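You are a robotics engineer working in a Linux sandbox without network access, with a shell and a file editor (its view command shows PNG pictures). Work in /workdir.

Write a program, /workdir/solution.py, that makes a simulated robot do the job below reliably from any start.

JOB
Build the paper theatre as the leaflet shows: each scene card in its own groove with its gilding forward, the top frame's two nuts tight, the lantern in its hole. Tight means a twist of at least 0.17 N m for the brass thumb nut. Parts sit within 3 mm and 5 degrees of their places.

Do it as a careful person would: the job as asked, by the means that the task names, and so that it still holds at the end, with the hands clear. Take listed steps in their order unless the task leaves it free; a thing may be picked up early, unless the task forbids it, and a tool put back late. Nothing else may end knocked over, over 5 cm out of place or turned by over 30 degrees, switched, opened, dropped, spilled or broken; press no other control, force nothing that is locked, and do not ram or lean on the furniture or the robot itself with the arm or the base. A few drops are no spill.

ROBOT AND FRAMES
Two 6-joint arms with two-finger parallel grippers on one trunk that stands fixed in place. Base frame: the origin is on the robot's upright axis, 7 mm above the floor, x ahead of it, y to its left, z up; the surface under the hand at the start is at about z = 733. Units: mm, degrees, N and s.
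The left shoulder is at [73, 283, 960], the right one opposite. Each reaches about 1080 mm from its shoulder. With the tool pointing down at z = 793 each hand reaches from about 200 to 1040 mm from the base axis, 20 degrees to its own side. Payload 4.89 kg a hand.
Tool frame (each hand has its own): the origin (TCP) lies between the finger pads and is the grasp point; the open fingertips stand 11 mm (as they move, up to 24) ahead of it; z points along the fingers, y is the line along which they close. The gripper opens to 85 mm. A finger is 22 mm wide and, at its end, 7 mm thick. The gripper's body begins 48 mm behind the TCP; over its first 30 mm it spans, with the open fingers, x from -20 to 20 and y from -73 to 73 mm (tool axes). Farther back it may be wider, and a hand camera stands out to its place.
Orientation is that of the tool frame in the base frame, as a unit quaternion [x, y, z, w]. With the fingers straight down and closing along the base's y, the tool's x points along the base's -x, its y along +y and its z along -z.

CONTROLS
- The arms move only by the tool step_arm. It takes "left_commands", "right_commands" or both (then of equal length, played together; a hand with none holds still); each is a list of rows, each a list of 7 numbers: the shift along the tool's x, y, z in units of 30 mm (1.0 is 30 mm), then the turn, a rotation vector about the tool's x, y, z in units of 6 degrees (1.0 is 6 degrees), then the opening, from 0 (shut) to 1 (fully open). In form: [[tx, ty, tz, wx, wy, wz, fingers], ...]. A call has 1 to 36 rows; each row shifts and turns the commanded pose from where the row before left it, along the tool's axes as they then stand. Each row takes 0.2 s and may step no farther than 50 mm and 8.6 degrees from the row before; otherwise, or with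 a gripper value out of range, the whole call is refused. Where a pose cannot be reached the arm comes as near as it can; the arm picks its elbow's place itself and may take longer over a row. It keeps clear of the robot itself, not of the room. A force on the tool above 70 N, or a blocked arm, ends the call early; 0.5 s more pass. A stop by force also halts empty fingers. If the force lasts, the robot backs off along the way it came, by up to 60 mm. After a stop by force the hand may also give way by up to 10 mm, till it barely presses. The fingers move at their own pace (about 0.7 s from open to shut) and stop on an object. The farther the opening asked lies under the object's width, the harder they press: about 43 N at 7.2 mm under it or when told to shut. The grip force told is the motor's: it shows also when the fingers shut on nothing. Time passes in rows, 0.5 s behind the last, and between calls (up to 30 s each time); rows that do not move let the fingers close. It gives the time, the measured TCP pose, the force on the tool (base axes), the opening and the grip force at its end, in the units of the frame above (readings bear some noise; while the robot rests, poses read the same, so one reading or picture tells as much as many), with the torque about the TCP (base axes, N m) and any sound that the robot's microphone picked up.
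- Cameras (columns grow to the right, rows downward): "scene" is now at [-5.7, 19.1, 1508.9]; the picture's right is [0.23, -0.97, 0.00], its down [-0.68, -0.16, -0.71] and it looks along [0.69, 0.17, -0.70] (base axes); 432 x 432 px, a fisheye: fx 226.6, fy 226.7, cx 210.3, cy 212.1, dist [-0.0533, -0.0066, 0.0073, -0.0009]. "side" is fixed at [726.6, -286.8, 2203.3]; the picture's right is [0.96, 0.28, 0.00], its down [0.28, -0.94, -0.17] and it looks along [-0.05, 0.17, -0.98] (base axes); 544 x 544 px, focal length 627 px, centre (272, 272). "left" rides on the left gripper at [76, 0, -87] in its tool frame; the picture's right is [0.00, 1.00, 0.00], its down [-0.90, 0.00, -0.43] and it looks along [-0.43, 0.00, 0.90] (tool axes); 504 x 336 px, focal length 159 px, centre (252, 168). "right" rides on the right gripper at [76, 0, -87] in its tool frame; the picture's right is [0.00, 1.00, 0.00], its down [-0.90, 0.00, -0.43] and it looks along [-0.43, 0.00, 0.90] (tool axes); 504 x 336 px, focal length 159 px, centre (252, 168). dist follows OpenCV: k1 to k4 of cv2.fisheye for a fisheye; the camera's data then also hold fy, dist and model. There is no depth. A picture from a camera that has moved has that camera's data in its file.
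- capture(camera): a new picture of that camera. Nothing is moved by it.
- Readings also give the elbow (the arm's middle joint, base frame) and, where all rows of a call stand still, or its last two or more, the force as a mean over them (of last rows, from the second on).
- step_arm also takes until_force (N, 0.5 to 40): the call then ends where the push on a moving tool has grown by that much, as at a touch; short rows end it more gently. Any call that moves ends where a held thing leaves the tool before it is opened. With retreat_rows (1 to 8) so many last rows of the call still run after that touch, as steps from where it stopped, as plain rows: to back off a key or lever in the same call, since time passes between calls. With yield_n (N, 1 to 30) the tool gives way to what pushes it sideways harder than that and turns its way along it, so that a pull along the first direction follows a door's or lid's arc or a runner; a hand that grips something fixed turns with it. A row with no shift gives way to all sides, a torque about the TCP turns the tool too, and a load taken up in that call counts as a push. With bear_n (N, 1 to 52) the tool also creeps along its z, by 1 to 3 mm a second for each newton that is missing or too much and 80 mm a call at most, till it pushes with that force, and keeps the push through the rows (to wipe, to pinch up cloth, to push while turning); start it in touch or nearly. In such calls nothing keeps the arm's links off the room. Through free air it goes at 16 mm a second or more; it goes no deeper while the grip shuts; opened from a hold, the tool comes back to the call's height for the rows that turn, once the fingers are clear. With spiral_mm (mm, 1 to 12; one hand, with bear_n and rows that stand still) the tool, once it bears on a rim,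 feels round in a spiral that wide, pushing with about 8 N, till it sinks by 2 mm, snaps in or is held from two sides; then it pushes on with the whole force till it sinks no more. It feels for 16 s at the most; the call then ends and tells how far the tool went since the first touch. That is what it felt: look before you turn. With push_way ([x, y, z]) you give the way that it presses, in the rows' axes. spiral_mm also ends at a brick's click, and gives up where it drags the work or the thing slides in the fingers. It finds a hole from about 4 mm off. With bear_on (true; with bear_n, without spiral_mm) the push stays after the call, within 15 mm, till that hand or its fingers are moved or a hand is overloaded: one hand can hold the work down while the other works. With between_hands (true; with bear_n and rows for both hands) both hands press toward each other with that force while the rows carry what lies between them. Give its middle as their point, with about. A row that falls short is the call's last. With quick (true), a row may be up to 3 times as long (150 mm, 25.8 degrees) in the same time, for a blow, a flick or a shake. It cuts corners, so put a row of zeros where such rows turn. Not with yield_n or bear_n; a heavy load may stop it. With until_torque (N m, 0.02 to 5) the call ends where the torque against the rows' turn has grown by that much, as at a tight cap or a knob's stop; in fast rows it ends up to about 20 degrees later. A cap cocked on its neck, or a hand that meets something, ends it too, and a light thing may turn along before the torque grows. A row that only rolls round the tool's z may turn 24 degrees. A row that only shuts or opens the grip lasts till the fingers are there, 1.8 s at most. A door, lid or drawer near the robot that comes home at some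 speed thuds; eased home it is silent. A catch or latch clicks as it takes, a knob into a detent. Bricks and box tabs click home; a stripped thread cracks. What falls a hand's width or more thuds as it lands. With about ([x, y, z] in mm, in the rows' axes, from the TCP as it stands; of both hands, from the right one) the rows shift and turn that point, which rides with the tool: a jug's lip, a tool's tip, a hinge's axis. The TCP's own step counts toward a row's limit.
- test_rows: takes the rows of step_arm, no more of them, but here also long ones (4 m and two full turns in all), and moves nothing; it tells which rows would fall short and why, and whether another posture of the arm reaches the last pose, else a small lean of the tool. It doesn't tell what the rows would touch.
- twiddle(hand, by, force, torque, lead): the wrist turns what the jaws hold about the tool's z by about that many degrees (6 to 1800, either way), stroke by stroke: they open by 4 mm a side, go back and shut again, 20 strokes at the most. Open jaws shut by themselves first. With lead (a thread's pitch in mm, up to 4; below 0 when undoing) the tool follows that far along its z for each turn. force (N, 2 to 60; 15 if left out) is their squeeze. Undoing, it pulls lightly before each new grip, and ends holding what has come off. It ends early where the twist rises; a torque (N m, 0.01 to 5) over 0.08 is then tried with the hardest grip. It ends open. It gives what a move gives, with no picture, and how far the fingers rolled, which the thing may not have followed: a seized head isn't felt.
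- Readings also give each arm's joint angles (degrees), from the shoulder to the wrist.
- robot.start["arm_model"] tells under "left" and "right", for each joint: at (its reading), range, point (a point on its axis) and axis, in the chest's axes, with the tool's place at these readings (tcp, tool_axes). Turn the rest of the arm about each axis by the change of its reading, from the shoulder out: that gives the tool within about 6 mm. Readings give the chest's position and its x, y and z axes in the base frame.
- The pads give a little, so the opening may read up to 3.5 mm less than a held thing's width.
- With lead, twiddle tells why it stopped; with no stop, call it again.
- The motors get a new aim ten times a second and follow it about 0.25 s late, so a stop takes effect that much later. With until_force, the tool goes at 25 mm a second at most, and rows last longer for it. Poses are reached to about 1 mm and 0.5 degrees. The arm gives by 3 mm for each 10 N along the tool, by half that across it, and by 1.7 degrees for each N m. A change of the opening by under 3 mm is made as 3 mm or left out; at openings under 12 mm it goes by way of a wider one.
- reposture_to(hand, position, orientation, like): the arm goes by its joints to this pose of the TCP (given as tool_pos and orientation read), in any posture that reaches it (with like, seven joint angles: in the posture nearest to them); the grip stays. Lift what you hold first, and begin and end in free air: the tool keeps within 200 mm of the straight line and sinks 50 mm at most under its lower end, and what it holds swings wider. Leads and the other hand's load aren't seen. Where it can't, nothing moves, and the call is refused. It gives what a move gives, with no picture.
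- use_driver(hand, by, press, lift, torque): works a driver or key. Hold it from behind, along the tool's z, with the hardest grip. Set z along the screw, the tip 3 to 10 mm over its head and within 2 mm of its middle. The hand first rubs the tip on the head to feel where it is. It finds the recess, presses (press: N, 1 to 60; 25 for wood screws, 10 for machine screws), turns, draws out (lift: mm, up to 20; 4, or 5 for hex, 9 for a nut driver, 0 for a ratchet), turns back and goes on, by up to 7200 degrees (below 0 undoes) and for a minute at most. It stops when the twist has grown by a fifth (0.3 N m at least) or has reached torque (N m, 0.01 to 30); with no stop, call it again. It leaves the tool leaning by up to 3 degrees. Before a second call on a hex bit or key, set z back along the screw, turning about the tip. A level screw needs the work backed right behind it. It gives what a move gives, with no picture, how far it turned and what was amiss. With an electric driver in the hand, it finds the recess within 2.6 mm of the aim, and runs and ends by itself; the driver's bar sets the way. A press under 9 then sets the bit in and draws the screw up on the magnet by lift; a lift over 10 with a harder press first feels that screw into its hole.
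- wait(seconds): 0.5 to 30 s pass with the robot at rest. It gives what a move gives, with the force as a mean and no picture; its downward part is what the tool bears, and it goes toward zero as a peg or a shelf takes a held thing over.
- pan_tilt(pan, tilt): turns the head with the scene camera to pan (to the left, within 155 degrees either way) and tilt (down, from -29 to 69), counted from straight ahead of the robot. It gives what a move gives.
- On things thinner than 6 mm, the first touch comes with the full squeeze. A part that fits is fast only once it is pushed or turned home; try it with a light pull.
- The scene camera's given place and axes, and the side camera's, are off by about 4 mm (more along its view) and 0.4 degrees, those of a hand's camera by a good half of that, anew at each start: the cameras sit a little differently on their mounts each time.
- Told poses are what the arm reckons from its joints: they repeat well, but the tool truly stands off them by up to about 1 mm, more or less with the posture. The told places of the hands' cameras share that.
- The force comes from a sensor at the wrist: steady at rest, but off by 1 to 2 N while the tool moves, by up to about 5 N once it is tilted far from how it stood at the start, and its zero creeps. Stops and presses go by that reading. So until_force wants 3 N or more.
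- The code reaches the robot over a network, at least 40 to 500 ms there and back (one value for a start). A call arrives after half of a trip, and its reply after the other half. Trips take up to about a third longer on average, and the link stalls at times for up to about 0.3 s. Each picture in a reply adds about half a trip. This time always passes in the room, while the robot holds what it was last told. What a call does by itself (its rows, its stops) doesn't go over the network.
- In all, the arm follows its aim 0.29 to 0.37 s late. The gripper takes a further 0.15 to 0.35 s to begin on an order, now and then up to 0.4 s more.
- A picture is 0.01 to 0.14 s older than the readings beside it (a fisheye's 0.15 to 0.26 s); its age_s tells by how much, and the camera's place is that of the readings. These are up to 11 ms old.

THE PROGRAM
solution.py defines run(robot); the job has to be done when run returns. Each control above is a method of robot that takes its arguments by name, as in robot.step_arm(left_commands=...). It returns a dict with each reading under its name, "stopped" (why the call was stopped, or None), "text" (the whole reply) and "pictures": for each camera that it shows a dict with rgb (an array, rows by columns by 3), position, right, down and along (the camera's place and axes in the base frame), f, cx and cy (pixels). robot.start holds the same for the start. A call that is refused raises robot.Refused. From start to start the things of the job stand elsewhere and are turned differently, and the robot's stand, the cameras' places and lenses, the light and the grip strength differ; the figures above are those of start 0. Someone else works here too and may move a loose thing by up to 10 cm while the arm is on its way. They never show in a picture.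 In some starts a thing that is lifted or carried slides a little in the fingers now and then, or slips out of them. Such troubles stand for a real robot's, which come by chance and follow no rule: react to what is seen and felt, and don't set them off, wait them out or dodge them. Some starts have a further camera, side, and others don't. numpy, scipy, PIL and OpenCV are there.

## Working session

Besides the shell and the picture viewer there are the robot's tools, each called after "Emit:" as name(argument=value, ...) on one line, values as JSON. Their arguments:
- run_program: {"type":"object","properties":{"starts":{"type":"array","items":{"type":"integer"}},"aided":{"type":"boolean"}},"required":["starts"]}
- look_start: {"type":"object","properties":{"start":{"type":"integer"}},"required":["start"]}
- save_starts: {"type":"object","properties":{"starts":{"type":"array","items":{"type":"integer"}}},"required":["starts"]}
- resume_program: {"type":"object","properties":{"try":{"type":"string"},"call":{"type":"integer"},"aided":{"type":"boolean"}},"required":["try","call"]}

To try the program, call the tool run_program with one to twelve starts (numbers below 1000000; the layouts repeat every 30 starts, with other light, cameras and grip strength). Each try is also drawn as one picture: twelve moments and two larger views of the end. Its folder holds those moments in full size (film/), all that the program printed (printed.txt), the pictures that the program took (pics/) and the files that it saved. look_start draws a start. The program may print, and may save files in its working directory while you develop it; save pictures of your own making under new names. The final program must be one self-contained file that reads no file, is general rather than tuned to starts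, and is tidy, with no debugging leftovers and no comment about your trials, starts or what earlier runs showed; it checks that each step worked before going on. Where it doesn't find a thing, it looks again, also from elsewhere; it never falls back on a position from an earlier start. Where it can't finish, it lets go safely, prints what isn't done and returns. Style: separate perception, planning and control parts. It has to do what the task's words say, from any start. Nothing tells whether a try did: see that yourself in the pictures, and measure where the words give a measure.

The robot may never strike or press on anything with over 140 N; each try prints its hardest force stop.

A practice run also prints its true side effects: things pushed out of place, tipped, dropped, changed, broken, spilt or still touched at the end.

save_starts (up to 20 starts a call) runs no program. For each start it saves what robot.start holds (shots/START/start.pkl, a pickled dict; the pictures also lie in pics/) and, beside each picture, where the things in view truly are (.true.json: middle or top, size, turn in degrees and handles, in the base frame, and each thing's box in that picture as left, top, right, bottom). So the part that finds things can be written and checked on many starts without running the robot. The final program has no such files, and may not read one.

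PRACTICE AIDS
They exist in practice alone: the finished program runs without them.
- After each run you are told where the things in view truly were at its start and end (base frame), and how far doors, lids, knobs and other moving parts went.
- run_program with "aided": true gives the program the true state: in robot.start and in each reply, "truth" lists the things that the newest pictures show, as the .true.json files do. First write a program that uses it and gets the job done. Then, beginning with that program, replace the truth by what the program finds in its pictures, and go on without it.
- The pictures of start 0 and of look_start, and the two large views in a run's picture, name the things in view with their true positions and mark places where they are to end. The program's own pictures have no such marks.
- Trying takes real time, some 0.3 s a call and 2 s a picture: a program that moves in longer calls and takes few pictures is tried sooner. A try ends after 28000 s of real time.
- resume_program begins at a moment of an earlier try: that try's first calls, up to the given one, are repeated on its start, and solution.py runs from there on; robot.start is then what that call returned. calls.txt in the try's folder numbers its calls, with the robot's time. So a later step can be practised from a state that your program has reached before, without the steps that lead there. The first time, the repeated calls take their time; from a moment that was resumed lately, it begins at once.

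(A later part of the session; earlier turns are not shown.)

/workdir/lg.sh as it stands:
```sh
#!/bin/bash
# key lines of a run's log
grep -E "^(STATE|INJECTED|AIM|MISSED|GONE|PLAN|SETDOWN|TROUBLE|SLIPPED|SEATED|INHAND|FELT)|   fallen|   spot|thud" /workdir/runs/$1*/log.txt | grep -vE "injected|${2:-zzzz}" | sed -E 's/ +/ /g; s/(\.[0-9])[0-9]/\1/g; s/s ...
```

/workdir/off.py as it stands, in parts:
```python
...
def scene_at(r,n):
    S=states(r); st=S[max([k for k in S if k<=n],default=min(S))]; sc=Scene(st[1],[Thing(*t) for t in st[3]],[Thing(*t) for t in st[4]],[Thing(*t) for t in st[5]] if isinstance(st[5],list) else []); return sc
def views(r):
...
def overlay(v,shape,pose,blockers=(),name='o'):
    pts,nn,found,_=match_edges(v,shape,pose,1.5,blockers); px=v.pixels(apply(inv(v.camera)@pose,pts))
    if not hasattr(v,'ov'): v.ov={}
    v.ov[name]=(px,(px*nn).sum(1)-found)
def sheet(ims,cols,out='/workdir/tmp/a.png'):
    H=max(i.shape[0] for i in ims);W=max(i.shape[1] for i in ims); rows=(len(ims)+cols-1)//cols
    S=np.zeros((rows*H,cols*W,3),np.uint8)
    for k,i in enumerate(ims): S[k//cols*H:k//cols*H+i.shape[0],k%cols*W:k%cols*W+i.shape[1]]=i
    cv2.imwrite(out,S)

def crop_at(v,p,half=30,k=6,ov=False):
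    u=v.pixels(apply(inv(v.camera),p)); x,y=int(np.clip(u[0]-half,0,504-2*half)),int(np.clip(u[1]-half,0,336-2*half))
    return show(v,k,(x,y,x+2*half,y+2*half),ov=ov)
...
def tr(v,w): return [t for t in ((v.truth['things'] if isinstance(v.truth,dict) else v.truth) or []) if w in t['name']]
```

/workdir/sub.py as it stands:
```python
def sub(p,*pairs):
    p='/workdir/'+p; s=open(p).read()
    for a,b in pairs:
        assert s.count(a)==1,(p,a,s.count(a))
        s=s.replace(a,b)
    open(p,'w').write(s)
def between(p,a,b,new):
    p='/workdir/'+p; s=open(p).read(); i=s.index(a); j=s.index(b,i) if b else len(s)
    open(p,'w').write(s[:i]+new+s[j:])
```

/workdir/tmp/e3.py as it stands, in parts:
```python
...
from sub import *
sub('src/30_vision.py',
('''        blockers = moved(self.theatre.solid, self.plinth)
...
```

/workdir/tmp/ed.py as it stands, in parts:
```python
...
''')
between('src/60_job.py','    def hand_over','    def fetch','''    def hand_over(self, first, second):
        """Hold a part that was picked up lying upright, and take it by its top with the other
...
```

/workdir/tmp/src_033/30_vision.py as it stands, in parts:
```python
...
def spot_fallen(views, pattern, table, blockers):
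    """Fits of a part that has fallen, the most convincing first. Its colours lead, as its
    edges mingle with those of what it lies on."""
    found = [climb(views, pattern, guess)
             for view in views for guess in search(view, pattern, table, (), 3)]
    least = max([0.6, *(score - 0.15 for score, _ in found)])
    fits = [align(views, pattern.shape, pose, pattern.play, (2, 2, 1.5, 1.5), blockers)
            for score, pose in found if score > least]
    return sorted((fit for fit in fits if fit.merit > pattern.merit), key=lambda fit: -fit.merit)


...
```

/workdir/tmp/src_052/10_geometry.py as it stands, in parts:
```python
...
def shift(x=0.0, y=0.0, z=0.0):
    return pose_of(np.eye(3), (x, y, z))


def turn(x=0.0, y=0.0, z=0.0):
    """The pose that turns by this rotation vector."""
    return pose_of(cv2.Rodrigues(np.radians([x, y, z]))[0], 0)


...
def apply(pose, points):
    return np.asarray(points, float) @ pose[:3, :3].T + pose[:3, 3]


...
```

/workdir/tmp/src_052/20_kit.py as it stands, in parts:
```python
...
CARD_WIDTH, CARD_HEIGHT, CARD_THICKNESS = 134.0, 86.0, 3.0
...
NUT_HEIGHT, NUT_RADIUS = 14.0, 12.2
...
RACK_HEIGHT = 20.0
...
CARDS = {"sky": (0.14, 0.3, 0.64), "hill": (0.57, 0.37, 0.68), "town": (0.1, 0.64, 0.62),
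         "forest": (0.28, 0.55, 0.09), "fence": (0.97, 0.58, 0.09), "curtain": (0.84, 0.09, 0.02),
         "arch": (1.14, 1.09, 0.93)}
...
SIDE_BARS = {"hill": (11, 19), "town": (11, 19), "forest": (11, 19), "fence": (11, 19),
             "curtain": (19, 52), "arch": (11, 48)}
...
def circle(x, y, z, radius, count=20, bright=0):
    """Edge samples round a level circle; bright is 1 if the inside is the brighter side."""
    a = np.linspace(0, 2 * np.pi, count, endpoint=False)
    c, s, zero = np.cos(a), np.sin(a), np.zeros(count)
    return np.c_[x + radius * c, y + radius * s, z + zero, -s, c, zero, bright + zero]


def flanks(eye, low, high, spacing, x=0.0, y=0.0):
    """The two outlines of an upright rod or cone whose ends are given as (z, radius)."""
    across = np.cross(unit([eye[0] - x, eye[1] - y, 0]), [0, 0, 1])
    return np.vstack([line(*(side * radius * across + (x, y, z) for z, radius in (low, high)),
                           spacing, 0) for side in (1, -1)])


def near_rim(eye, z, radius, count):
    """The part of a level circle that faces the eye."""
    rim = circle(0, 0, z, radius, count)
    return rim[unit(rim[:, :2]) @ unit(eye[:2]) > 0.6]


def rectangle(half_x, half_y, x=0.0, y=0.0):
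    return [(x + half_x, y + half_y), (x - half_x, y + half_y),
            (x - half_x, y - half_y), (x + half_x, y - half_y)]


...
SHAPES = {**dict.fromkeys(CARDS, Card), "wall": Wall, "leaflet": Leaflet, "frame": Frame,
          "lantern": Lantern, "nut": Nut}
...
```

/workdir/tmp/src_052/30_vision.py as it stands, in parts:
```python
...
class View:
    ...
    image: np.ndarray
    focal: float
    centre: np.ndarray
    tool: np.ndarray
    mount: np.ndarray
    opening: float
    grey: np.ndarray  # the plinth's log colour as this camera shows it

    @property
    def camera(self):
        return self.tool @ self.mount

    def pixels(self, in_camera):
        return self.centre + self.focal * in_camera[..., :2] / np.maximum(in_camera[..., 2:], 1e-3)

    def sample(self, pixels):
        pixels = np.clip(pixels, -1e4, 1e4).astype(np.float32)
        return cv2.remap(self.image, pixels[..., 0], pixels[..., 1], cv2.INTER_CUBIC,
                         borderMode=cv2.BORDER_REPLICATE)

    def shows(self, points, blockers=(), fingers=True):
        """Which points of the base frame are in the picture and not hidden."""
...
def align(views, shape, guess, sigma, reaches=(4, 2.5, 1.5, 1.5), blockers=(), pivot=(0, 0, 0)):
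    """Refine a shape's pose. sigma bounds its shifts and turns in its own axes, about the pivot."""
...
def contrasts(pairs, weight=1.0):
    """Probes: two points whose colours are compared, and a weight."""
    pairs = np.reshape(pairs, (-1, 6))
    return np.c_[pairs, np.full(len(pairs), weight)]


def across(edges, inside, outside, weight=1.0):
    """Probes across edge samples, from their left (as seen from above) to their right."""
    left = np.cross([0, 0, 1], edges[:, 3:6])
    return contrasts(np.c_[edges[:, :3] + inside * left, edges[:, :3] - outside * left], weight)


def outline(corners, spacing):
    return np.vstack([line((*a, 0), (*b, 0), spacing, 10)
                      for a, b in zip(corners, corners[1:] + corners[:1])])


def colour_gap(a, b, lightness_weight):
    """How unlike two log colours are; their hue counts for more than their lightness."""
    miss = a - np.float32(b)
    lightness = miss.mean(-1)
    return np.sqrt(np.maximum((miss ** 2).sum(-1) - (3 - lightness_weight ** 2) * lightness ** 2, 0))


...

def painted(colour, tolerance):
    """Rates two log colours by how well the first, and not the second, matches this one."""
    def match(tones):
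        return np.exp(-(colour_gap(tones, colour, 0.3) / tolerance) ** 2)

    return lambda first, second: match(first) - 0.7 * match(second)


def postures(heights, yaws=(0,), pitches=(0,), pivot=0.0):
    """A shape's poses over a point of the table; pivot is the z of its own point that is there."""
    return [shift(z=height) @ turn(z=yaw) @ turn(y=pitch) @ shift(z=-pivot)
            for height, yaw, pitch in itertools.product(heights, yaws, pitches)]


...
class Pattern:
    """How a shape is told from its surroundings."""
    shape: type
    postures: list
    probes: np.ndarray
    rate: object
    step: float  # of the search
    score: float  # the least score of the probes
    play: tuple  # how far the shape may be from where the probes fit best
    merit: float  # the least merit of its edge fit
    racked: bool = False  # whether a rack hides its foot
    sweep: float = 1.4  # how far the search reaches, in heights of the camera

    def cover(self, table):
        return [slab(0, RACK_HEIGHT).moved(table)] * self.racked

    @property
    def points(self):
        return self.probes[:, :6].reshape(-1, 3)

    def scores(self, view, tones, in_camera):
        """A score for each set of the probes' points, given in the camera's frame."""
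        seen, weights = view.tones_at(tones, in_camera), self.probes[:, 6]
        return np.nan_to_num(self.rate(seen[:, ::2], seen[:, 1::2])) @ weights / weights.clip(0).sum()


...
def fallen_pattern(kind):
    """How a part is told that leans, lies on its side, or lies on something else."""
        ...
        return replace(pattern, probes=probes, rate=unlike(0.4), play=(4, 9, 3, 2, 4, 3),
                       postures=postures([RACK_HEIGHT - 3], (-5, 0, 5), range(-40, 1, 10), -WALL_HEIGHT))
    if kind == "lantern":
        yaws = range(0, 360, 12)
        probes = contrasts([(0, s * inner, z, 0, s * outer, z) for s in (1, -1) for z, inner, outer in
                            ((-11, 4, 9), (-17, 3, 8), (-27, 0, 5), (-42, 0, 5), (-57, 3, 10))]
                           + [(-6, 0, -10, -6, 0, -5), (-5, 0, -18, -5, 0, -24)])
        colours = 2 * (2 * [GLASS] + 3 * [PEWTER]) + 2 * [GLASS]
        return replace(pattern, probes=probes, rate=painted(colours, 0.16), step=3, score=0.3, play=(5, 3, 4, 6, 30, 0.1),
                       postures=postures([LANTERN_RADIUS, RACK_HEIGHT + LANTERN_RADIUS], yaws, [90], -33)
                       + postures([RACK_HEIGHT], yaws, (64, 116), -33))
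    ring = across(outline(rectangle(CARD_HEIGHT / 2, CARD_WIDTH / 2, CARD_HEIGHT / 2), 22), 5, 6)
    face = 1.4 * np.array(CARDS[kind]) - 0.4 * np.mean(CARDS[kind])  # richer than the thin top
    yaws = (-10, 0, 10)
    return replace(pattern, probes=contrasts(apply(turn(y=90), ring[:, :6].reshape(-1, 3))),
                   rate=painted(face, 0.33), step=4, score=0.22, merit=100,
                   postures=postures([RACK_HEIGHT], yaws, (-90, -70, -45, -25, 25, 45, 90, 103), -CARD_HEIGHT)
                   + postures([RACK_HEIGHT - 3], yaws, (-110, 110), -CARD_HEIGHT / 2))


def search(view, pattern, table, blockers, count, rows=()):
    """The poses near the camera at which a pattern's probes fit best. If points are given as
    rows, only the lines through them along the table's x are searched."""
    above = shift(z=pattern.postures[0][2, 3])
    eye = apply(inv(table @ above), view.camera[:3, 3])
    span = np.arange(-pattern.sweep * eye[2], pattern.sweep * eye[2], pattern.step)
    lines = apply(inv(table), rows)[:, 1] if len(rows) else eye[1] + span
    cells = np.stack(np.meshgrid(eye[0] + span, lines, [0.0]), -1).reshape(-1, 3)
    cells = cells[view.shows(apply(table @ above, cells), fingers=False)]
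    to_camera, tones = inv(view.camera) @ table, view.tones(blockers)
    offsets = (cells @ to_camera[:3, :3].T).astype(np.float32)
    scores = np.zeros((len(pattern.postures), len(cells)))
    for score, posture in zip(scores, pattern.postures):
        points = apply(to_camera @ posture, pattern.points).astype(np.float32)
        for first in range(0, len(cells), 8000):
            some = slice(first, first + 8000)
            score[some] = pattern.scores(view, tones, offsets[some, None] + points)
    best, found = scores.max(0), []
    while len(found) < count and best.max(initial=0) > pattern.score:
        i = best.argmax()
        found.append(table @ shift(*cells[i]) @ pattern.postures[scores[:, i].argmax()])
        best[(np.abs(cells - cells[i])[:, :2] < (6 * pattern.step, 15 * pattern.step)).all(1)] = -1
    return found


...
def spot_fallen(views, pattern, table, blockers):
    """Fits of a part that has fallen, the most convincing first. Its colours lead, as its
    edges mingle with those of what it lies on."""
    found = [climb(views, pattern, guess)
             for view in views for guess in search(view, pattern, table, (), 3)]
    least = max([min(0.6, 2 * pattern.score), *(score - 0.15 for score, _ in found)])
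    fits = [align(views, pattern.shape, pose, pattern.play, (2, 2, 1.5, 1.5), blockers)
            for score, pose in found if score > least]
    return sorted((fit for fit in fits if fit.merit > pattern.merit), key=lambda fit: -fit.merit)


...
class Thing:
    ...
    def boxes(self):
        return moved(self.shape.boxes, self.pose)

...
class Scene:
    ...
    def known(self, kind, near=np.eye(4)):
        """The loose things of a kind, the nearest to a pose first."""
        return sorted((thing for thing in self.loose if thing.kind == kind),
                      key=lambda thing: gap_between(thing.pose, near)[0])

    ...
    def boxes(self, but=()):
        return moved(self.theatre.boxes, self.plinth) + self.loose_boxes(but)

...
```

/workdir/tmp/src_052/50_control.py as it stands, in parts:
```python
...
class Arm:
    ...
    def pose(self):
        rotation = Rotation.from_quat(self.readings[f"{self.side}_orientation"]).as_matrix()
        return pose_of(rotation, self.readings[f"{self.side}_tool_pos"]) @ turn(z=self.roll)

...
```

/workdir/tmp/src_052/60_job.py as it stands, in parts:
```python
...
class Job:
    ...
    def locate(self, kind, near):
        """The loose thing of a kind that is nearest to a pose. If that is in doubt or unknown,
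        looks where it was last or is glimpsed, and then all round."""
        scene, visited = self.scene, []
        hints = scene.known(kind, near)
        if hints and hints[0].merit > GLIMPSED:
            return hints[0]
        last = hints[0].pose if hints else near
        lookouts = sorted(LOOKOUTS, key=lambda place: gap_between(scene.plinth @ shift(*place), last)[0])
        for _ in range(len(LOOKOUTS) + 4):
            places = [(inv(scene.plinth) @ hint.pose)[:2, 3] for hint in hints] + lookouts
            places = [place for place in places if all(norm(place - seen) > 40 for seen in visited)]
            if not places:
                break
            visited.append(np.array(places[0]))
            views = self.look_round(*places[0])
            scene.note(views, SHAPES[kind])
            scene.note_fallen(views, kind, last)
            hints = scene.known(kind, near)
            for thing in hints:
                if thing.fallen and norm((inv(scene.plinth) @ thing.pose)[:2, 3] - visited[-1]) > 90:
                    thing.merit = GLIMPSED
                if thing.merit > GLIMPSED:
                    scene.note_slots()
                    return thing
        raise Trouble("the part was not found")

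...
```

```bash
cd /workdir && cat > tmp/f4.py <<'E'
import off
from off import *
import sys
_c=climb; SC=[]
def c2(*a):
    r=_c(*a); SC.append(r); return r
off.climb=c2
CASES=[('028_start32',(187,189),'fence'),('042',(174,176,178),'forest'),('043',(172,174,176),'forest'),('045',(292,294,296),'fence'),('046',(398,400,402),'arch'),*[('052_start50',(n,n+2,n+4),'arch') for n in (280,297,311,326,349)],('033_start38',(141,143,145),'town'),('033_start39',(131,133,135),'sky'),('033_start39',(248,250,252),'fence'),
 ('027_start20',(452,454),'lantern'),*[('031',(n,n+2,n+4),'lantern') for n in (430,494)],*[('032',(n,n+2,n+4),'lantern') for n in (430,496,565,647)]]
def painted2(colour,tolerance):
    return lambda a,b: np.exp(-(colour_gap(a,colour,0.3)/tolerance)**2)*np.clip((colour_gap(b,colour,0.6)-colour_gap(a,colour,0.6))/0.15,-0.5,1)
def painted3(colour,tolerance):
    return lambda a,b: np.exp(-(colour_gap(a,colour,0.3)/tolerance)**2)*np.minimum(colour_gap(a-b,0,0.7)/0.2,1)
def one(c):
    r,ns,kind=c; V=views(r); vs=[V[n] for n in ns]; sc=scene_at(r,ns[0]); out=f'{r} {ns[0]} {kind}'
    B=sc.boxes(but=sc.known(kind)); sh=SHAPES[kind]
    def err(pose):
        c=apply(pose,(0,0,sh.boxes[0].pose[2,3])); return min([norm(t['centre']-c) for v in V.values() if abs(v.n-ns[1])<3 for t in tr(v,kind)],default=999)
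    for f in (painted,painted2,painted3):
        off.painted=f; SC.clear(); F=spot_fallen(vs,fallen_pattern(kind),sc.table,B)
        out+=f' | T{max([s for s,p in SC if err(p)<10],default=0):.2f} F{max([s for s,p in SC if err(p)>20],default=0):.2f} '+(f'{F[0].merit:.0f}/{F[0].support:.2f}@{err(F[0].pose):.1f}' if F else '-')
    return out
import multiprocessing as mp
for o in mp.Pool(4).map(one,CASES): print(o)
E
./py tmp/f4.py
```

```text
028_start32 187 fence | T0.66 F0.00 324/0.99@1.1 | T0.69 F0.00 324/0.99@1.2 | T0.69 F0.00 324/0.99@1.2
042 174 forest | T0.62 F0.31 456/0.97@1.3 | T0.74 F0.32 421/0.93@1.4 | T0.78 F0.45 458/0.97@1.3
043 172 forest | T0.74 F0.00 434/0.94@1.0 | T0.88 F0.00 438/0.95@1.2 | T0.88 F0.00 442/0.95@1.3
045 292 fence | T0.79 F0.00 214/0.87@1.8 | T0.83 F0.00 157/0.74@2.5 | T0.83 F0.00 205/0.84@11.9
046 398 arch | T0.52 F0.44 398/0.90@1.6 | T0.97 F0.00 444/0.95@0.5 | T0.97 F0.00 442/0.95@0.5
052_start50 280 arch | T0.00 F0.45 207/0.80@93.6 | T0.00 F0.78 285/0.92@131.2 | T0.00 F0.81 370/0.88@94.1
052_start50 297 arch | T0.48 F0.00 488/1.00@0.4 | T0.93 F0.83 488/1.00@0.2 | T0.97 F0.00 488/1.00@0.3
052_start50 311 arch | T0.46 F0.47 456/0.99@0.6 | T0.78 F0.84 402/0.93@0.9 | T0.94 F0.59 460/0.99@0.6
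052_start50 326 arch | T0.46 F0.48 441/1.00@2.1 | T0.82 F0.80 437/1.00@2.1 | T0.90 F0.82 397/0.95@1.3
052_start50 349 arch | T0.00 F0.50 280/0.89@471.7 | T0.00 F0.81 276/0.89@472.2 | T0.00 F0.82 276/0.89@472.2
033_start38 141 town | T0.00 F0.00 - | T0.00 F0.00 - | T0.00 F0.00 -
033_start39 131 sky | T0.43 F0.32 - | T0.20 F0.17 - | T0.49 F0.19 330/0.84@2.3
033_start39 248 fence | T0.36 F0.23 - | T0.39 F0.16 - | T0.46 F0.21 290/0.79@4.1
027_start20 452 lantern | T0.80 F0.41 88/0.78@2.6 | T0.85 F0.42 98/0.81@3.2 | T0.86 F0.48 92/0.79@2.7
031 430 lantern | T0.78 F0.42 147/0.81@1.5 | T0.88 F0.44 146/0.80@1.0 | T0.89 F0.45 151/0.82@1.5
031 494 lantern | T0.75 F0.43 106/0.74@0.8 | T0.85 F0.47 108/0.75@0.7 | T0.86 F0.61 105/0.74@0.7
032 430 lantern | T0.00 F0.00 - | T0.00 F0.31 - | T0.33 F0.29 -
032 496 lantern | T0.71 F0.36 156/0.83@1.8 | T0.69 F0.33 157/0.83@1.5 | T0.83 F0.43 161/0.84@1.6
032 565 lantern | T0.75 F0.36 101/0.71@2.1 | T0.77 F0.35 103/0.72@2.2 | T0.83 F0.40 104/0.72@2.1
032 647 lantern | T0.78 F0.38 85/0.68@1.0 | T0.85 F0.40 82/0.67@1.0 | T0.87 F0.41 83/0.68@1.0
```

```bash
cd /workdir && cat > tmp/e.py <<'E'
from sub import *
between('src/30_vision.py','def painted(','def postures','''def painted(colour, tolerance):
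    """Rates two log colours by how well the first matches this one and differs from the second."""
    return lambda first, second: (np.exp(-(colour_gap(first, colour, 0.3) / tolerance) ** 2)
                                  * np.minimum(colour_gap(first, second, 0.7) / 0.2, 1))


''')
between('src/30_vision.py','    ring = across(outline(rectangle(CARD_HEIGHT','\n\ndef search','''    ring = across(outline(rectangle(CARD_HEIGHT / 2, CARD_WIDTH / 2, CARD_HEIGHT / 2), 22), 5, 6)
    probes = contrasts(apply(turn(y=90), ring[:, :6].reshape(-1, 3)))
    if kind in SIDE_BARS:
        window = [(0, s * 62, z, 0, s * 30, z) for s in (1, -1) for z in (-38, -48)]
        probes = np.vstack([probes, contrasts(window, 1.5)])
    hue = np.array(CARDS[kind]) - np.mean(CARDS[kind])
    rate = painted(CARDS[kind] + 0.4 * hue, 0.18 + 0.35 * norm(hue))  # a face is richer than the top
    yaws, pitches = (-10, 0, 10), (-90, -70, -45, -25, 25, 45, 90, 103)
    return replace(pattern, probes=probes, rate=rate, step=4, score=0.25, merit=100,
                   postures=postures([RACK_HEIGHT], yaws, pitches, -CARD_HEIGHT)
                   + postures([RACK_HEIGHT - 3], yaws, (-110, 110), -CARD_HEIGHT / 2))
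''')
sub('src/30_vision.py',('least = max([min(0.6, 2 * pattern.score), *','least = max([0.6, *'),
('''    @property
    def stance(self):''','''    @property
    def middle(self):
        return np.mean([box.pose[:3, 3] for box in self.boxes], 0)

    @property
    def stance(self):'''))
sub('src/60_job.py',('places = [(inv(scene.plinth) @ hint.pose)[:2, 3] for hint in hints] + lookouts','places = [apply(inv(scene.plinth), hint.middle)[:2] for hint in hints] + lookouts'),
('norm((inv(scene.plinth) @ thing.pose)[:2, 3] - visited[-1]) > 90','norm(apply(inv(scene.plinth), thing.middle)[:2] - visited[-1]) > 90'))
E
PYTHONPATH=. python3 tmp/e.py; sed -i 's/for f in (painted,painted2,painted3)/for f in (painted,)/' tmp/f4.py; ./py tmp/f4.py | head -13
```

```text
028_start32 187 fence | T0.78 F0.00 324/0.99@1.2
042 174 forest | T0.75 F0.29 460/0.97@1.3
043 172 forest | T0.85 F0.00 442/0.95@1.3
045 292 fence | T0.88 F0.00 136/0.69@3.8
046 398 arch | T0.94 F0.00 428/0.93@1.8
052_start50 280 arch | T0.00 F0.65 204/0.75@26.0
052_start50 297 arch | T0.95 F0.00 488/1.00@0.3
052_start50 311 arch | T0.92 F0.51 464/1.00@0.7
052_start50 326 arch | T0.89 F0.61 411/0.96@5.2
052_start50 349 arch | T0.00 F0.59 -
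033_start38 141 town | T0.00 F0.00 -
033_start39 131 sky | T0.47 F0.31 -
033_start39 248 fence | T0.53 F0.34 -
```

```bash
cd /workdir && cat > tmp/e.py <<'E'
from sub import *
sub('src/30_vision.py',('least = max([0.6, *','least = max([pattern.sure, *'),
('''    racked: bool = False''','''    sure: float = 0.6  # the least score of the probes in all views at once
    racked: bool = False'''),('score=0.25, merit=100,','score=0.25, sure=0.68, merit=100,'),
('''rate=painted(colours, 0.16), step=3, score=0.3, play=(5, 3, 4, 6, 30, 0.1),
''','''rate=painted(colours, 0.16), step=3, score=0.35, sure=0.68,
                       play=(5, 3, 4, 6, 30, 0.1),
'''))
E
PYTHONPATH=. python3 tmp/e.py; for r in 027_start19 033_start35 052_start41 052_start52; do grep -E "^(INHAND Nut)" runs/$r/log.txt | grep -o "tilt [0-9]*" | tr '\n' ' '; echo; done; ./lg.sh 052_start41 'PLAN|INHAND|FELT|SEATED' | sed -n '/fit_nut/,/tighten/p'
```

```text
tilt 0 tilt 0 tilt 0 tilt 0 tilt 0 tilt 0 tilt 0 
tilt 0 tilt 0 tilt 1 tilt 0 tilt 180 tilt 180 tilt 179 
tilt 1 tilt 0 tilt 1 tilt 1 tilt 0 tilt 0 tilt 0 
tilt 0 tilt 0 tilt 0 tilt 0 tilt 1 tilt 0 
STATE 320 ('fit_nut', -1)
AIM nut [ 0.0 0.2 -0.2] 0 0 brass thumb nut
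#332 t=697.5 left 25.4 stopped in row 11 (left hand): the held thing left the tool heard: thud
SLIPPED ('the part slipped out of the left hand',) ['travel:1461', 'move:1368', '_play2:2017', 'play:1357']
 spot Nut [335, 337, 339] [816.7 224.7] 125; [851.2 -67.0] 110;
 fallen Nut [335, 337, 339] [848.8 -66.7 762.5] tilt 0 108; [848.8 -66.7 762.6] tilt 0 108; [848.8 -66.7 762.6] tilt 0 107;
AIM nut [-0.4 -0.0 1.1 ] 0 0 brass thumb nut
STATE 367 ('fit_nut', 1)
GONE nut 371
 spot Nut [374, 376, 378] [846.8 293.3] 118;
 fallen Nut [374, 376, 378] [846.6 293.1 756.9] tilt 0 118; [846.6 293.1 757.0] tilt 0 116;
AIM nut [-0.3 -0.5 -0.4 ] 0 0 brass thumb nut
STATE 405 ('tighten_nuts',)
```

```bash
cd /workdir && cat > tmp/e.py <<'E'
from sub import *
between('src/20_kit.py','''        edges = [circle(0, 0, -1.2, NUT_RADIUS, 32)''','\n\nclass Lantern','''        if eye[2] > -5:
            edges, far = [circle(0, 0, -1.2, NUT_RADIUS, 32), circle(0, 0, 0, 2.7, 10, -1)], -9.5
        else:  # its underside has a boss
            edges, far = [circle(0, 0, -9, NUT_RADIUS, 32), circle(0, 0, -NUT_HEIGHT, 7, 20),
                          circle(0, 0, -NUT_HEIGHT, 2.7, 10, 1)], -1.2
        if norm(eye[:2]) > 0.4 * abs(eye[2]):
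            edges.append(near_rim(eye, far, NUT_RADIUS, 24))
        if norm(eye[:2]) > 2 * abs(eye[2]):
            edges.append(flanks(eye, (-8.5, NUT_RADIUS), (-1.5, NUT_RADIUS), 1))
        return np.vstack(edges)
''')
E
PYTHONPATH=. python3 tmp/e.py; cat > tmp/n3.py <<'E'
from off import *
CASES=[('050',(316,318,320)),('050',(324,)),('050',(330,)),('050',(362,364,366)),('050',(406,408,410)),('050',(452,454,456)),('050',(497,499,501)),('052_start41',(335,337,339)),('052_start41',(374,376,378)),('052_start41',(387,)),('052_start41',(349,))]
ims=[]
for r,ns in CASES:
    V=views(r); vs=[V[n] for n in ns]; t=min(tr(vs[0],'nut'),key=lambda t:norm(t['centre']-vs[0].tool[:3,3])); c=t['centre']
    H=[turn(),turn(y=180)]+[turn(z=a)@turn(y=90) for a in range(0,360,30)]
    F=[align(vs,Nut,shift(*c)@h@shift(z=7),(3,3,3,3,3,.1) if k<2 else (3,3,3,10,3,.1),(3,2,1.5,1.5),pivot=(0,0,-7)) for k,h in enumerate(H)]
    F=F[:2]+[max(F[2:],key=lambda f:f.merit)]
    print(r,ns[0],t['tilt'],[f'{f.merit:.0f}/{f.support:.2f}@{norm(apply(f.pose,(0,0,-7))-c):.1f}' for f in F])
    f=F[{0:0,180:1,90:2}[round(t['tilt']/90)*90]]
    for v in vs[-2:]: v.ov={}; overlay(v,Nut,f.pose); ims.append(crop_at(v,c,22,4,True))
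sheet(ims,6)
E
./py tmp/n3.py
```

```text
050 316 180 ['92/0.87@1.5', '153/0.91@1.4', '127/0.77@3.6']
050 324 180 ['35/0.86@2.4', '48/0.85@3.9', '39/0.76@3.2']
050 330 180 ['23/0.79@1.7', '41/0.86@2.6', '31/0.74@1.9']
050 362 180 ['82/0.79@2.8', '117/0.80@0.6', '70/0.69@1.5']
050 406 180 ['51/0.68@1.4', '99/0.75@1.2', '96/0.73@2.4']
050 452 0 ['118/0.97@1.7', '120/0.82@1.7', '95/0.71@3.0']
050 497 90 ['11/0.54@1.6', '13/0.53@0.3', '146/0.84@0.9']
052_start41 335 0 ['114/0.91@2.5', '91/0.74@4.4', '66/0.68@4.0']
052_start41 374 0 ['116/0.91@0.9', '119/0.80@2.8', '61/0.66@2.4']
052_start41 387 0 ['41/1.00@1.3', '7/0.56@5.4', '21/0.64@1.6']
052_start41 349 0 ['35/0.95@1.5', '2/0.52@0.9', '25/0.73@2.8']
```

View /workdir/tmp/a.png

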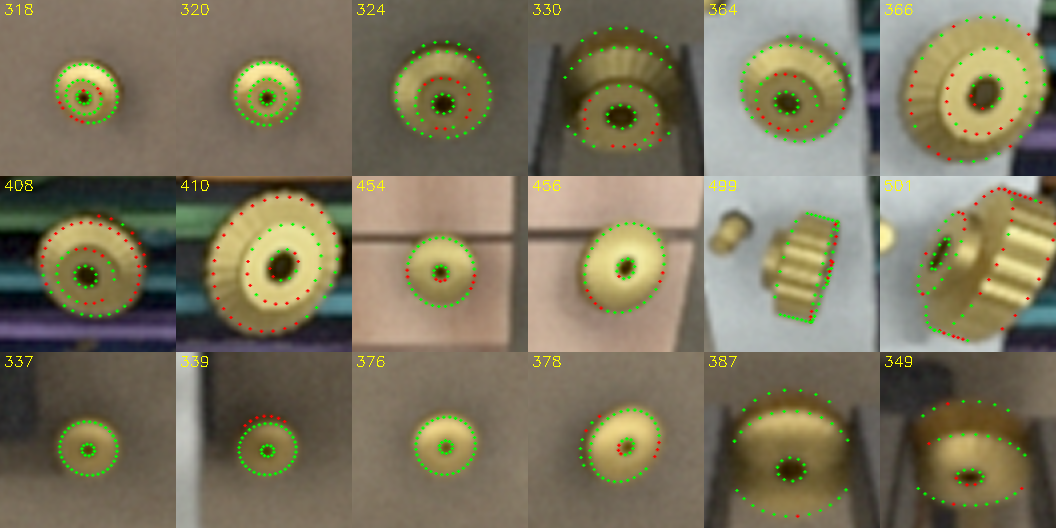

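```bash
cd /workdir && wc -l src/* && cat build.sh && cat src/00_about.py src/10_geometry.py src/20_kit.py
```

```text
    6 src/00_about.py
  135 src/10_geometry.py
  263 src/20_kit.py
  609 src/30_vision.py
  277 src/40_planning.py
  154 src/50_control.py
  458 src/60_job.py
 1902 total
#!/bin/bash
# build.sh [final | extra files...]
cd /workdir
if [ "$1" = final ]; then cat src/*.py > solution.py; else cat src/*.py "$@" dev.py > solution.py; fi
python3 -c "import ast;ast.parse(open('solution.py').read())"
"""Builds the paper theatre in the leaflet's order: the two grooved walls, the seven scene cards
from the back to the front, the top frame, its two thumb nuts and the lantern.

The hand cameras find every part, and measure it again in the hand, by fitting its edges to the
pictures. Parts go in under a light force and are checked in their seats by sight or by touch.
"""
import itertools
import re
from contextlib import suppress
from dataclasses import dataclass, field, replace
from functools import cache

import cv2
import numpy as np
from numpy.linalg import inv, norm
from scipy.optimize import differential_evolution, linear_sum_assignment
from scipy.spatial.transform import Rotation

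# ======================================================================================
# Geometry. Poses are 4 x 4 matrices; lengths are in mm, angles in degrees.
# ======================================================================================


def unit(v):
    v = np.asarray(v, float)
    return v / np.maximum(norm(v, axis=-1, keepdims=True), 1e-9)


def pose_of(rotation, position):
    pose = np.eye(4)
    pose[:3, :3], pose[:3, 3] = rotation, position
    return pose


def shift(x=0.0, y=0.0, z=0.0):
    return pose_of(np.eye(3), (x, y, z))


def turn(x=0.0, y=0.0, z=0.0):
    """The pose that turns by this rotation vector."""
    return pose_of(cv2.Rodrigues(np.radians([x, y, z]))[0], 0)


def nudge(six):
    """The pose for a shift (first three numbers) and a rotation vector (last three)."""
    return shift(*six[:3]) @ turn(*six[3:])


def six_of(pose):
    return np.r_[pose[:3, 3], Rotation.from_matrix(pose[:3, :3]).as_rotvec(degrees=True)]


def apply(pose, points):
    return np.asarray(points, float) @ pose[:3, :3].T + pose[:3, 3]


def yaw_of(pose):
    return np.degrees(np.arctan2(pose[1, 0], pose[0, 0]))


def tilt_of(pose):
    return np.degrees(np.arccos(np.clip(abs(pose[2, 2]), 0, 1)))


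def level(pose):
    return shift(*pose[:3, 3]) @ turn(z=yaw_of(pose))


def raised(pose, by):
    return shift(z=by) @ pose


def gap_between(a, b):
    """Distance and angle between two poses."""
    six = six_of(inv(a) @ b)
    return norm(six[:3]), norm(six[3:])


def pointing_down(yaw=0.0, lean=0.0):
    """Tool axes with the fingers down. At yaw 0 the camera is on the -x side; lean swings
    the fingers away from the camera's side."""
    return turn(z=yaw) @ turn(y=180.0 - lean)


@dataclass
class Box:
    pose: np.ndarray
    half: np.ndarray

    @staticmethod
    def spanning(x, y, z):
        spans = np.array([x, y, z], float)
        return Box(shift(*spans.mean(1)), np.abs(spans[:, 1] - spans[:, 0]) / 2)

    def moved(self, pose):
        return Box(pose @ self.pose, self.half)

    def grown(self, by):
        return Box(self.pose, self.half + by)

    def distance(self, points):
        """Signed distance of points from the surface."""
        out = np.abs(apply(inv(self.pose), points)) - self.half
        return norm(np.maximum(out, 0), axis=-1) + np.minimum(out.max(-1), 0)

    def hides(self, eye, points):
        """Which points lie behind the box as seen from the eye."""
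        back = inv(self.pose)
        start = apply(back, eye)
        way = apply(back, points) - start
        way = np.where(np.abs(way) < 1e-9, 1e-9, way)
        a, b = (-self.half - start) / way, (self.half - start) / way
        enter, leave = np.minimum(a, b).max(-1), np.maximum(a, b).min(-1)
        return (enter < leave) & (leave > 0) & (enter < 1)

    def surface(self, spacing=8.0):
        axes = [np.linspace(-h, h, int(2 * h / spacing) + 2) for h in self.half]
        grid = np.stack(np.meshgrid(*axes), -1).reshape(-1, 3)
        return apply(self.pose, grid[(np.abs(grid) >= self.half - 1e-6).any(1)])


def slab(low, high):
    return Box.spanning((-2000, 2000), (-2000, 2000), (low, high))


def moved(boxes, pose):
    return [box.moved(pose) for box in boxes]


class Trouble(Exception):
    """A step did not work out."""


class FellShort(Trouble):
    """A hand did not get where it should."""


class Slipped(Trouble):
    """What the hand carried has left it."""


# ======================================================================================
# The kit and the hand. Each part's origin is the middle of its top. The plinth's x axis
# points to the back of the stage, its y axis to the left.
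# ======================================================================================

PLINTH_HEIGHT = 18.0
STAGE_X = 16.0  # the middle of the walls, the studs and the middle groove
STUD_Y, STUD_TOP, STUD_RADIUS = 88.0, 110.0, 2.55
LANTERN_HOLE = (-71.1, 42.1)
WALL_Y, WALL_HEIGHT, WALL_TOP = 69.2, 96.0, 88.0
GROOVE_PITCH, GROOVE_WIDTH = 16.0, 4.4
GROOVES = GROOVE_PITCH * np.arange(3, -4, -1)  # from the back to the front
CARD_WIDTH, CARD_HEIGHT, CARD_THICKNESS = 134.0, 86.0, 3.0
FRAME_THICKNESS, FRAME_BAR = 9.0, 17.0
FRAME_TOP = WALL_TOP + FRAME_THICKNESS
NUT_HEIGHT, NUT_RADIUS = 14.0, 12.2
THREAD_PITCH, THREAD_TURNS = 1.0, 6.0  # from where a nut rests on its stud down to the frame
TIGHT = 0.18  # N m; the twist that a nut has to show, a little above the 0.17 that is asked for
TIGHTEST = 0.28  # N m; a tight nut is turned on up to this twist, or till the fingers slip
LANTERN_HEIGHT, LANTERN_PEG, LANTERN_RADIUS = 67.0, 7.0, 7.5
RACK_HEIGHT = 20.0
RACK_FLOOR = 5.0  # walls, cards and the lantern stand this far above the table

# The leaflet's order, from the back groove to the front one. Each card's colour is given
# as the logarithm of its red, green and blue against those of the plinth.
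CARDS = {"sky": (0.14, 0.3, 0.64), "hill": (0.57, 0.37, 0.68), "town": (0.1, 0.64, 0.62),
         "forest": (0.28, 0.55, 0.09), "fence": (0.97, 0.58, 0.09), "curtain": (0.84, 0.09, 0.02),
         "arch": (1.14, 1.09, 0.93)}
# The width of the bars beside a card's window, and how far under its top they stand free.
SIDE_BARS = {"hill": (11, 19), "town": (11, 19), "forest": (11, 19), "fence": (11, 19),
             "curtain": (19, 52), "arch": (11, 48)}
GLASS, PEWTER = (1.08, 0.95, 0.43), (0.65, 0.66, 0.62)  # the lantern's colours


def line(a, b, spacing=4.0, trim=1.5, bright=0):
    """Edge samples from a to b: point, direction, and the brighter side as seen from above
    (1 left, -1 right, 0 either)."""
    a, b = np.asarray(a, float), np.asarray(b, float)
    length, way = norm(b - a), unit(b - a)
    count = max(1, int((length - 2 * trim) / spacing) + 1)
    at = np.linspace(trim, length - trim, count) if count > 1 else np.array([length / 2])
    return np.c_[a + at[:, None] * way, np.tile(way, (count, 1)), np.full(count, bright)]


def circle(x, y, z, radius, count=20, bright=0):
    """Edge samples round a level circle; bright is 1 if the inside is the brighter side."""
    a = np.linspace(0, 2 * np.pi, count, endpoint=False)
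    c, s, zero = np.cos(a), np.sin(a), np.zeros(count)
    return np.c_[x + radius * c, y + radius * s, z + zero, -s, c, zero, bright + zero]


def flanks(eye, low, high, spacing, x=0.0, y=0.0):
    """The two outlines of an upright rod or cone whose ends are given as (z, radius)."""
    across = np.cross(unit([eye[0] - x, eye[1] - y, 0]), [0, 0, 1])
    return np.vstack([line(*(side * radius * across + (x, y, z) for z, radius in (low, high)),
                           spacing, 0) for side in (1, -1)])


def near_rim(eye, z, radius, count):
    """The part of a level circle that faces the eye."""
    rim = circle(0, 0, z, radius, count)
    return rim[unit(rim[:, :2]) @ unit(eye[:2]) > 0.6]


def rectangle(half_x, half_y, x=0.0, y=0.0):
    return [(x + half_x, y + half_y), (x - half_x, y + half_y),
            (x - half_x, y - half_y), (x + half_x, y - half_y)]


def prism(eye, corners, depth, spacing=4.0, trim=1.5, bright=0, foot=False, uprights=False):
    """Visible edges of an upright prism whose top (z = 0) has the material to the left of
    its corners. Top edges that a narrow side face would blur are left out."""
    corners = np.c_[corners, np.zeros(len(corners))]
    sides = list(zip(corners, np.roll(corners, -1, 0)))
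    facing = [np.cross(unit(b - a), [0, 0, 1]) @ (eye - a) for a, b in sides]
    down, edges = np.array([0, 0, -depth]), [np.zeros((0, 7))]
    for i, (a, b) in enumerate(sides):
        width = facing[i] * depth / (eye[2] + depth) / max(eye[2], 1.0)
        if width < 0.002:
            edges.append(line(a, b, spacing, trim, bright))
        elif width > 0.025 and not bright:
            edges.append(line(a, b, spacing, trim))
        if foot and facing[i] > 0:
            edges.append(line(a + down, b + down, spacing, trim))
        if uprights and (facing[i] > 0) != (facing[i - 1] > 0):
            edges.append(line(a, a + down, 2 * spacing, 4))
    return np.vstack(edges)


class Plinth:
    boxes = [Box.spanning((-86, 86), (-100, 100), (-PLINTH_HEIGHT, 0))] + [
        Box.spanning((STAGE_X - 2, STAGE_X + 2), (y - 2, y + 2), (0, STUD_TOP))
        for y in (STUD_Y, -STUD_Y)]

    @staticmethod
    def edges(eye):
        edges = [prism(eye, rectangle(86, 100), PLINTH_HEIGHT, 6, 8, bright=-1),
                 circle(*LANTERN_HOLE, 0, 9.5, bright=1)]
        for side in (1, -1):
            slot = rectangle(62.7, 7.6, STAGE_X, side * WALL_Y)
            edges += [line((*a, 0), (*b, 0), 6, 4, bright=-1)
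                      for a, b in zip(slot, slot[1:] + slot[:1])]
            edges.append(flanks(eye, (8, STUD_RADIUS), (106, STUD_RADIUS), 5, STAGE_X, side * STUD_Y))
        return np.vstack(edges)


class Wall:
    """Its length lies along y; the grooves face -x."""
    boxes = [Box.spanning((-7, 7), (-62, 62), (-WALL_HEIGHT, 0))]
    solid = [Box.spanning((-1, 7), (-62, 62), (-WALL_HEIGHT, 0))] + [
        Box.spanning((-7, 0), (y - 5.8, y + 5.8), (-WALL_HEIGHT, 0))
        for y in GROOVE_PITCH * np.arange(-3.5, 4)]

    @staticmethod
    def edges(eye):
        edges = [prism(eye, rectangle(7, 62), WALL_HEIGHT, 3, 2, foot=True, uprights=True)]
        half = GROOVE_WIDTH / 2
        to_groove = np.abs(edges[0][:, 1, None] - GROOVES).min(1)
        edges[0] = edges[0][(edges[0][:, 0] > -6.9) | (to_groove > half + 1.5)]
        for y in GROOVES:
            edges.append(line((-1, y - half, 0), (-1, y + half, 0), 4, 1.5))
            for side in (half, -half):
                edges.append(line((-7, y + side, 0), (-1, y + side, 0), 1.5, 2))
                if eye[0] < -40:
                    edges.append(line((-7, y + side, -5), (-7, y + side, -65), 12, 0))
        return np.vstack(edges)


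class Card:
    """Its width lies along y; the gilding faces -x."""
    boxes = [Box.spanning((-1.5, 1.5), (-67, 67), (-CARD_HEIGHT, 0))]
    leeway = 1.0  # pixels; blur makes the thin top look wider

    @staticmethod
    def edges(eye):
        edges = prism(eye, rectangle(1.5, 67), CARD_HEIGHT, 3, 1.5, foot=True, uprights=True)
        corners = np.abs(edges[:, 3]) > 0.5  # seen edge-on, only these tell how the card hangs
        return np.repeat(edges, 1 + corners * np.where(edges[:, 2] < 0, 5, 1), 0)


class Frame:
    boxes = [Box.spanning(x, y, (-FRAME_THICKNESS, 0)) for x, y in (
        ((-66, -49), (-99, 99)), ((49, 66), (-99, 99)),
        ((-66, 66), (56, 99)), ((-66, 66), (-99, -56)))]

    @staticmethod
    def edges(eye):
        return np.vstack([prism(eye, rectangle(66, 99), FRAME_THICKNESS, 4, 5, bright=1),
                          prism(eye, rectangle(49, 56)[::-1], FRAME_THICKNESS, 4, 4, bright=1),
                          circle(0, STUD_Y, 0, 3.5, 10, -1), circle(0, -STUD_Y, 0, 3.5, 10, -1)])


class Nut:
    boxes = [Box.spanning((-12.5, 12.5), (-12.5, 12.5), (-NUT_HEIGHT, 0))]
    solid = [Box.spanning((-8, 8), (-8, 8), (-NUT_HEIGHT, -1.5))]
    leeway = 1.0

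    @staticmethod
    def edges(eye):
        if eye[2] > -5:
            edges, far = [circle(0, 0, -1.2, NUT_RADIUS, 32), circle(0, 0, 0, 2.7, 10, -1)], -9.5
        else:  # its underside has a boss
            edges, far = [circle(0, 0, -9, NUT_RADIUS, 32), circle(0, 0, -NUT_HEIGHT, 7, 20),
                          circle(0, 0, -NUT_HEIGHT, 2.7, 10, 1)], -1.2
        if norm(eye[:2]) > 0.4 * abs(eye[2]):
            edges.append(near_rim(eye, far, NUT_RADIUS, 24))
        if norm(eye[:2]) > 2 * abs(eye[2]):
            edges.append(flanks(eye, (-8.5, NUT_RADIUS), (-1.5, NUT_RADIUS), 1))
        return np.vstack(edges)


class Lantern:
    boxes = [Box.spanning((-7.5, 7.5), (-7.5, 7.5), (-LANTERN_HEIGHT, 0))]
    solid = [Box.spanning((-6.6, 6.6), (-6.6, 6.6), (-6.5, -5)),
             Box.spanning((-5, 5), (-5, 5), (-21, -8)),
             Box.spanning((-2, 2), (-2, 2), (-58, -21))]

    @staticmethod
    def edges(eye):
        edges = [circle(0, 0, -7, LANTERN_RADIUS, 24), flanks(eye, (-47, 2.6), (-25, 2.6), 2.7)]
        if norm(eye[:2]) < 1.3 * eye[2]:
            return np.vstack([*edges, circle(0, 0, -60, LANTERN_RADIUS, 20)])
        rims = ((-19.8, 5), (-58, LANTERN_RADIUS), (-60, LANTERN_RADIUS), (-LANTERN_HEIGHT, 3))
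        return np.vstack([*edges, *(near_rim(eye, z, radius, 20) for z, radius in rims),
                          flanks(eye, (-19, 5), (-9, 6.6), 2), flanks(eye, (-66, 3), (-63, 3), 1.5),
                          flanks(eye, (-60, LANTERN_RADIUS), (-58, LANTERN_RADIUS), 1)])


class Leaflet:
    """It leans back, towards +x; its origin is the middle of its lower edge."""
    SHEET = turn(y=-63) @ shift(148.5)
    boxes = [Box.spanning((-148.5, 148.5), (-210, 210), (-3, 0)).moved(SHEET)]

    @classmethod
    def edges(cls, eye):
        corners = apply(cls.SHEET, np.c_[rectangle(148.5, 210), np.zeros(4)])
        return np.vstack([line(a, b, 8, 5, 1) for a, b in zip(corners, np.roll(corners, -1, 0))])


SHAPES = {**dict.fromkeys(CARDS, Card), "wall": Wall, "leaflet": Leaflet, "frame": Frame,
          "lantern": Lantern, "nut": Nut}
KIT = [*SHAPES, "wall", "nut"]


class Group:
    """Several shapes that stand fixed against each other, as (shape, pose). Cards have play in
    their grooves, so they only hide edges and add none."""

    def __init__(self, members):
        self.members = list(members)
        self.boxes = [box.moved(pose) for shape, pose in self.members for box in shape.boxes]
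        self.solid = [box.moved(pose) for shape, pose in self.members
                      for box in getattr(shape, "solid", shape.boxes)]

    def edges(self, eye):
        edges = [(shape.edges(apply(inv(pose), eye)), pose)
                 for shape, pose in self.members if shape is not Card]
        return np.vstack([np.c_[apply(pose, own[:, :3]), own[:, 3:6] @ pose[:3, :3].T, own[:, 6]]
                          for own, pose in edges])


class OpenHand:
    """The outline of the open gripper as its own camera sees it, in the tool frame."""
    boxes = []
    LINES = (((10.8, 42.6, 7.6), (11.1, 47.4, 7.4), 2), ((7.8, 42.0, 9.2), (-6.2, 43.5, 12.7), 3),
             ((-11.5, 43.15, 4.8), (-11.7, 43.2, -22.45), 3),
             ((17.87, 30.4, -48.03), (17.54, 21.47, -58.45), 1.4),
             ((10.98, 8.69, -48.87), (10.87, 14.66, -48.81), 1.4),
             ((11.35, 2.02, -50.64), (11.37, 6.75, -49.37), 1.4),
             ((12.46, 73.24, -41.81), (11.72, 71.06, -64.92), 1.7),
             ((18.61, 37.87, -56.92), (18.57, 29.25, -67.08), 1.8),
             ((7.76, 55.0, 1.6), (7.42, 55.53, -20.1), 4))
    BRIGHT = (1, -1, -1, -1, 1, 1, 1, 1, 1)

    @classmethod
    def edges(cls, eye):
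        half = np.vstack([line(a, b, spacing, 0, bright)
                          for (a, b, spacing), bright in zip(cls.LINES, cls.BRIGHT)])
        return np.vstack([half, half * [1, -1, 1, 1, -1, 1, -1]])


def tip_reach(opening):
    """How far the fingertips stand ahead of the TCP; the fingers swing on parallel links."""
    return np.sqrt(57.15 ** 2 - (opening / 2 - 5.5) ** 2) - 32.5


def finger_boxes(opening):
    """The gripper's moving parts and palm in the tool frame."""
    tip, y = tip_reach(opening), opening / 2
    boxes = [Box.spanning((-20, 20), (-38, 38), (-90, -48))]
    for s in (1, -1):
        boxes += [Box.spanning((-11, 11), (s * y, s * (y + 7)), (tip - 38, tip)),
                  Box.spanning((-8, 8), (s * y, s * (y + 14)), (tip - 38, tip - 6)),
                  Box.spanning((-20, 20), (s * min(y + 1, 20), s * (y + 33)), (-60, tip - 38)),
                  Box.spanning((-14, 14), (0, s * min(y + 50, 74)), (-90, tip - 58))]
    return boxes


CAMERA_MOUNT = shift(75.5, 0, -87) @ turn(y=-25.5) @ turn(z=90)
WRIST_BOXES = [Box.spanning((-38, 38), (-38, 38), (-250, -78)),
               Box.spanning((30, 98), (-25, 25), (-120, -76))]
```

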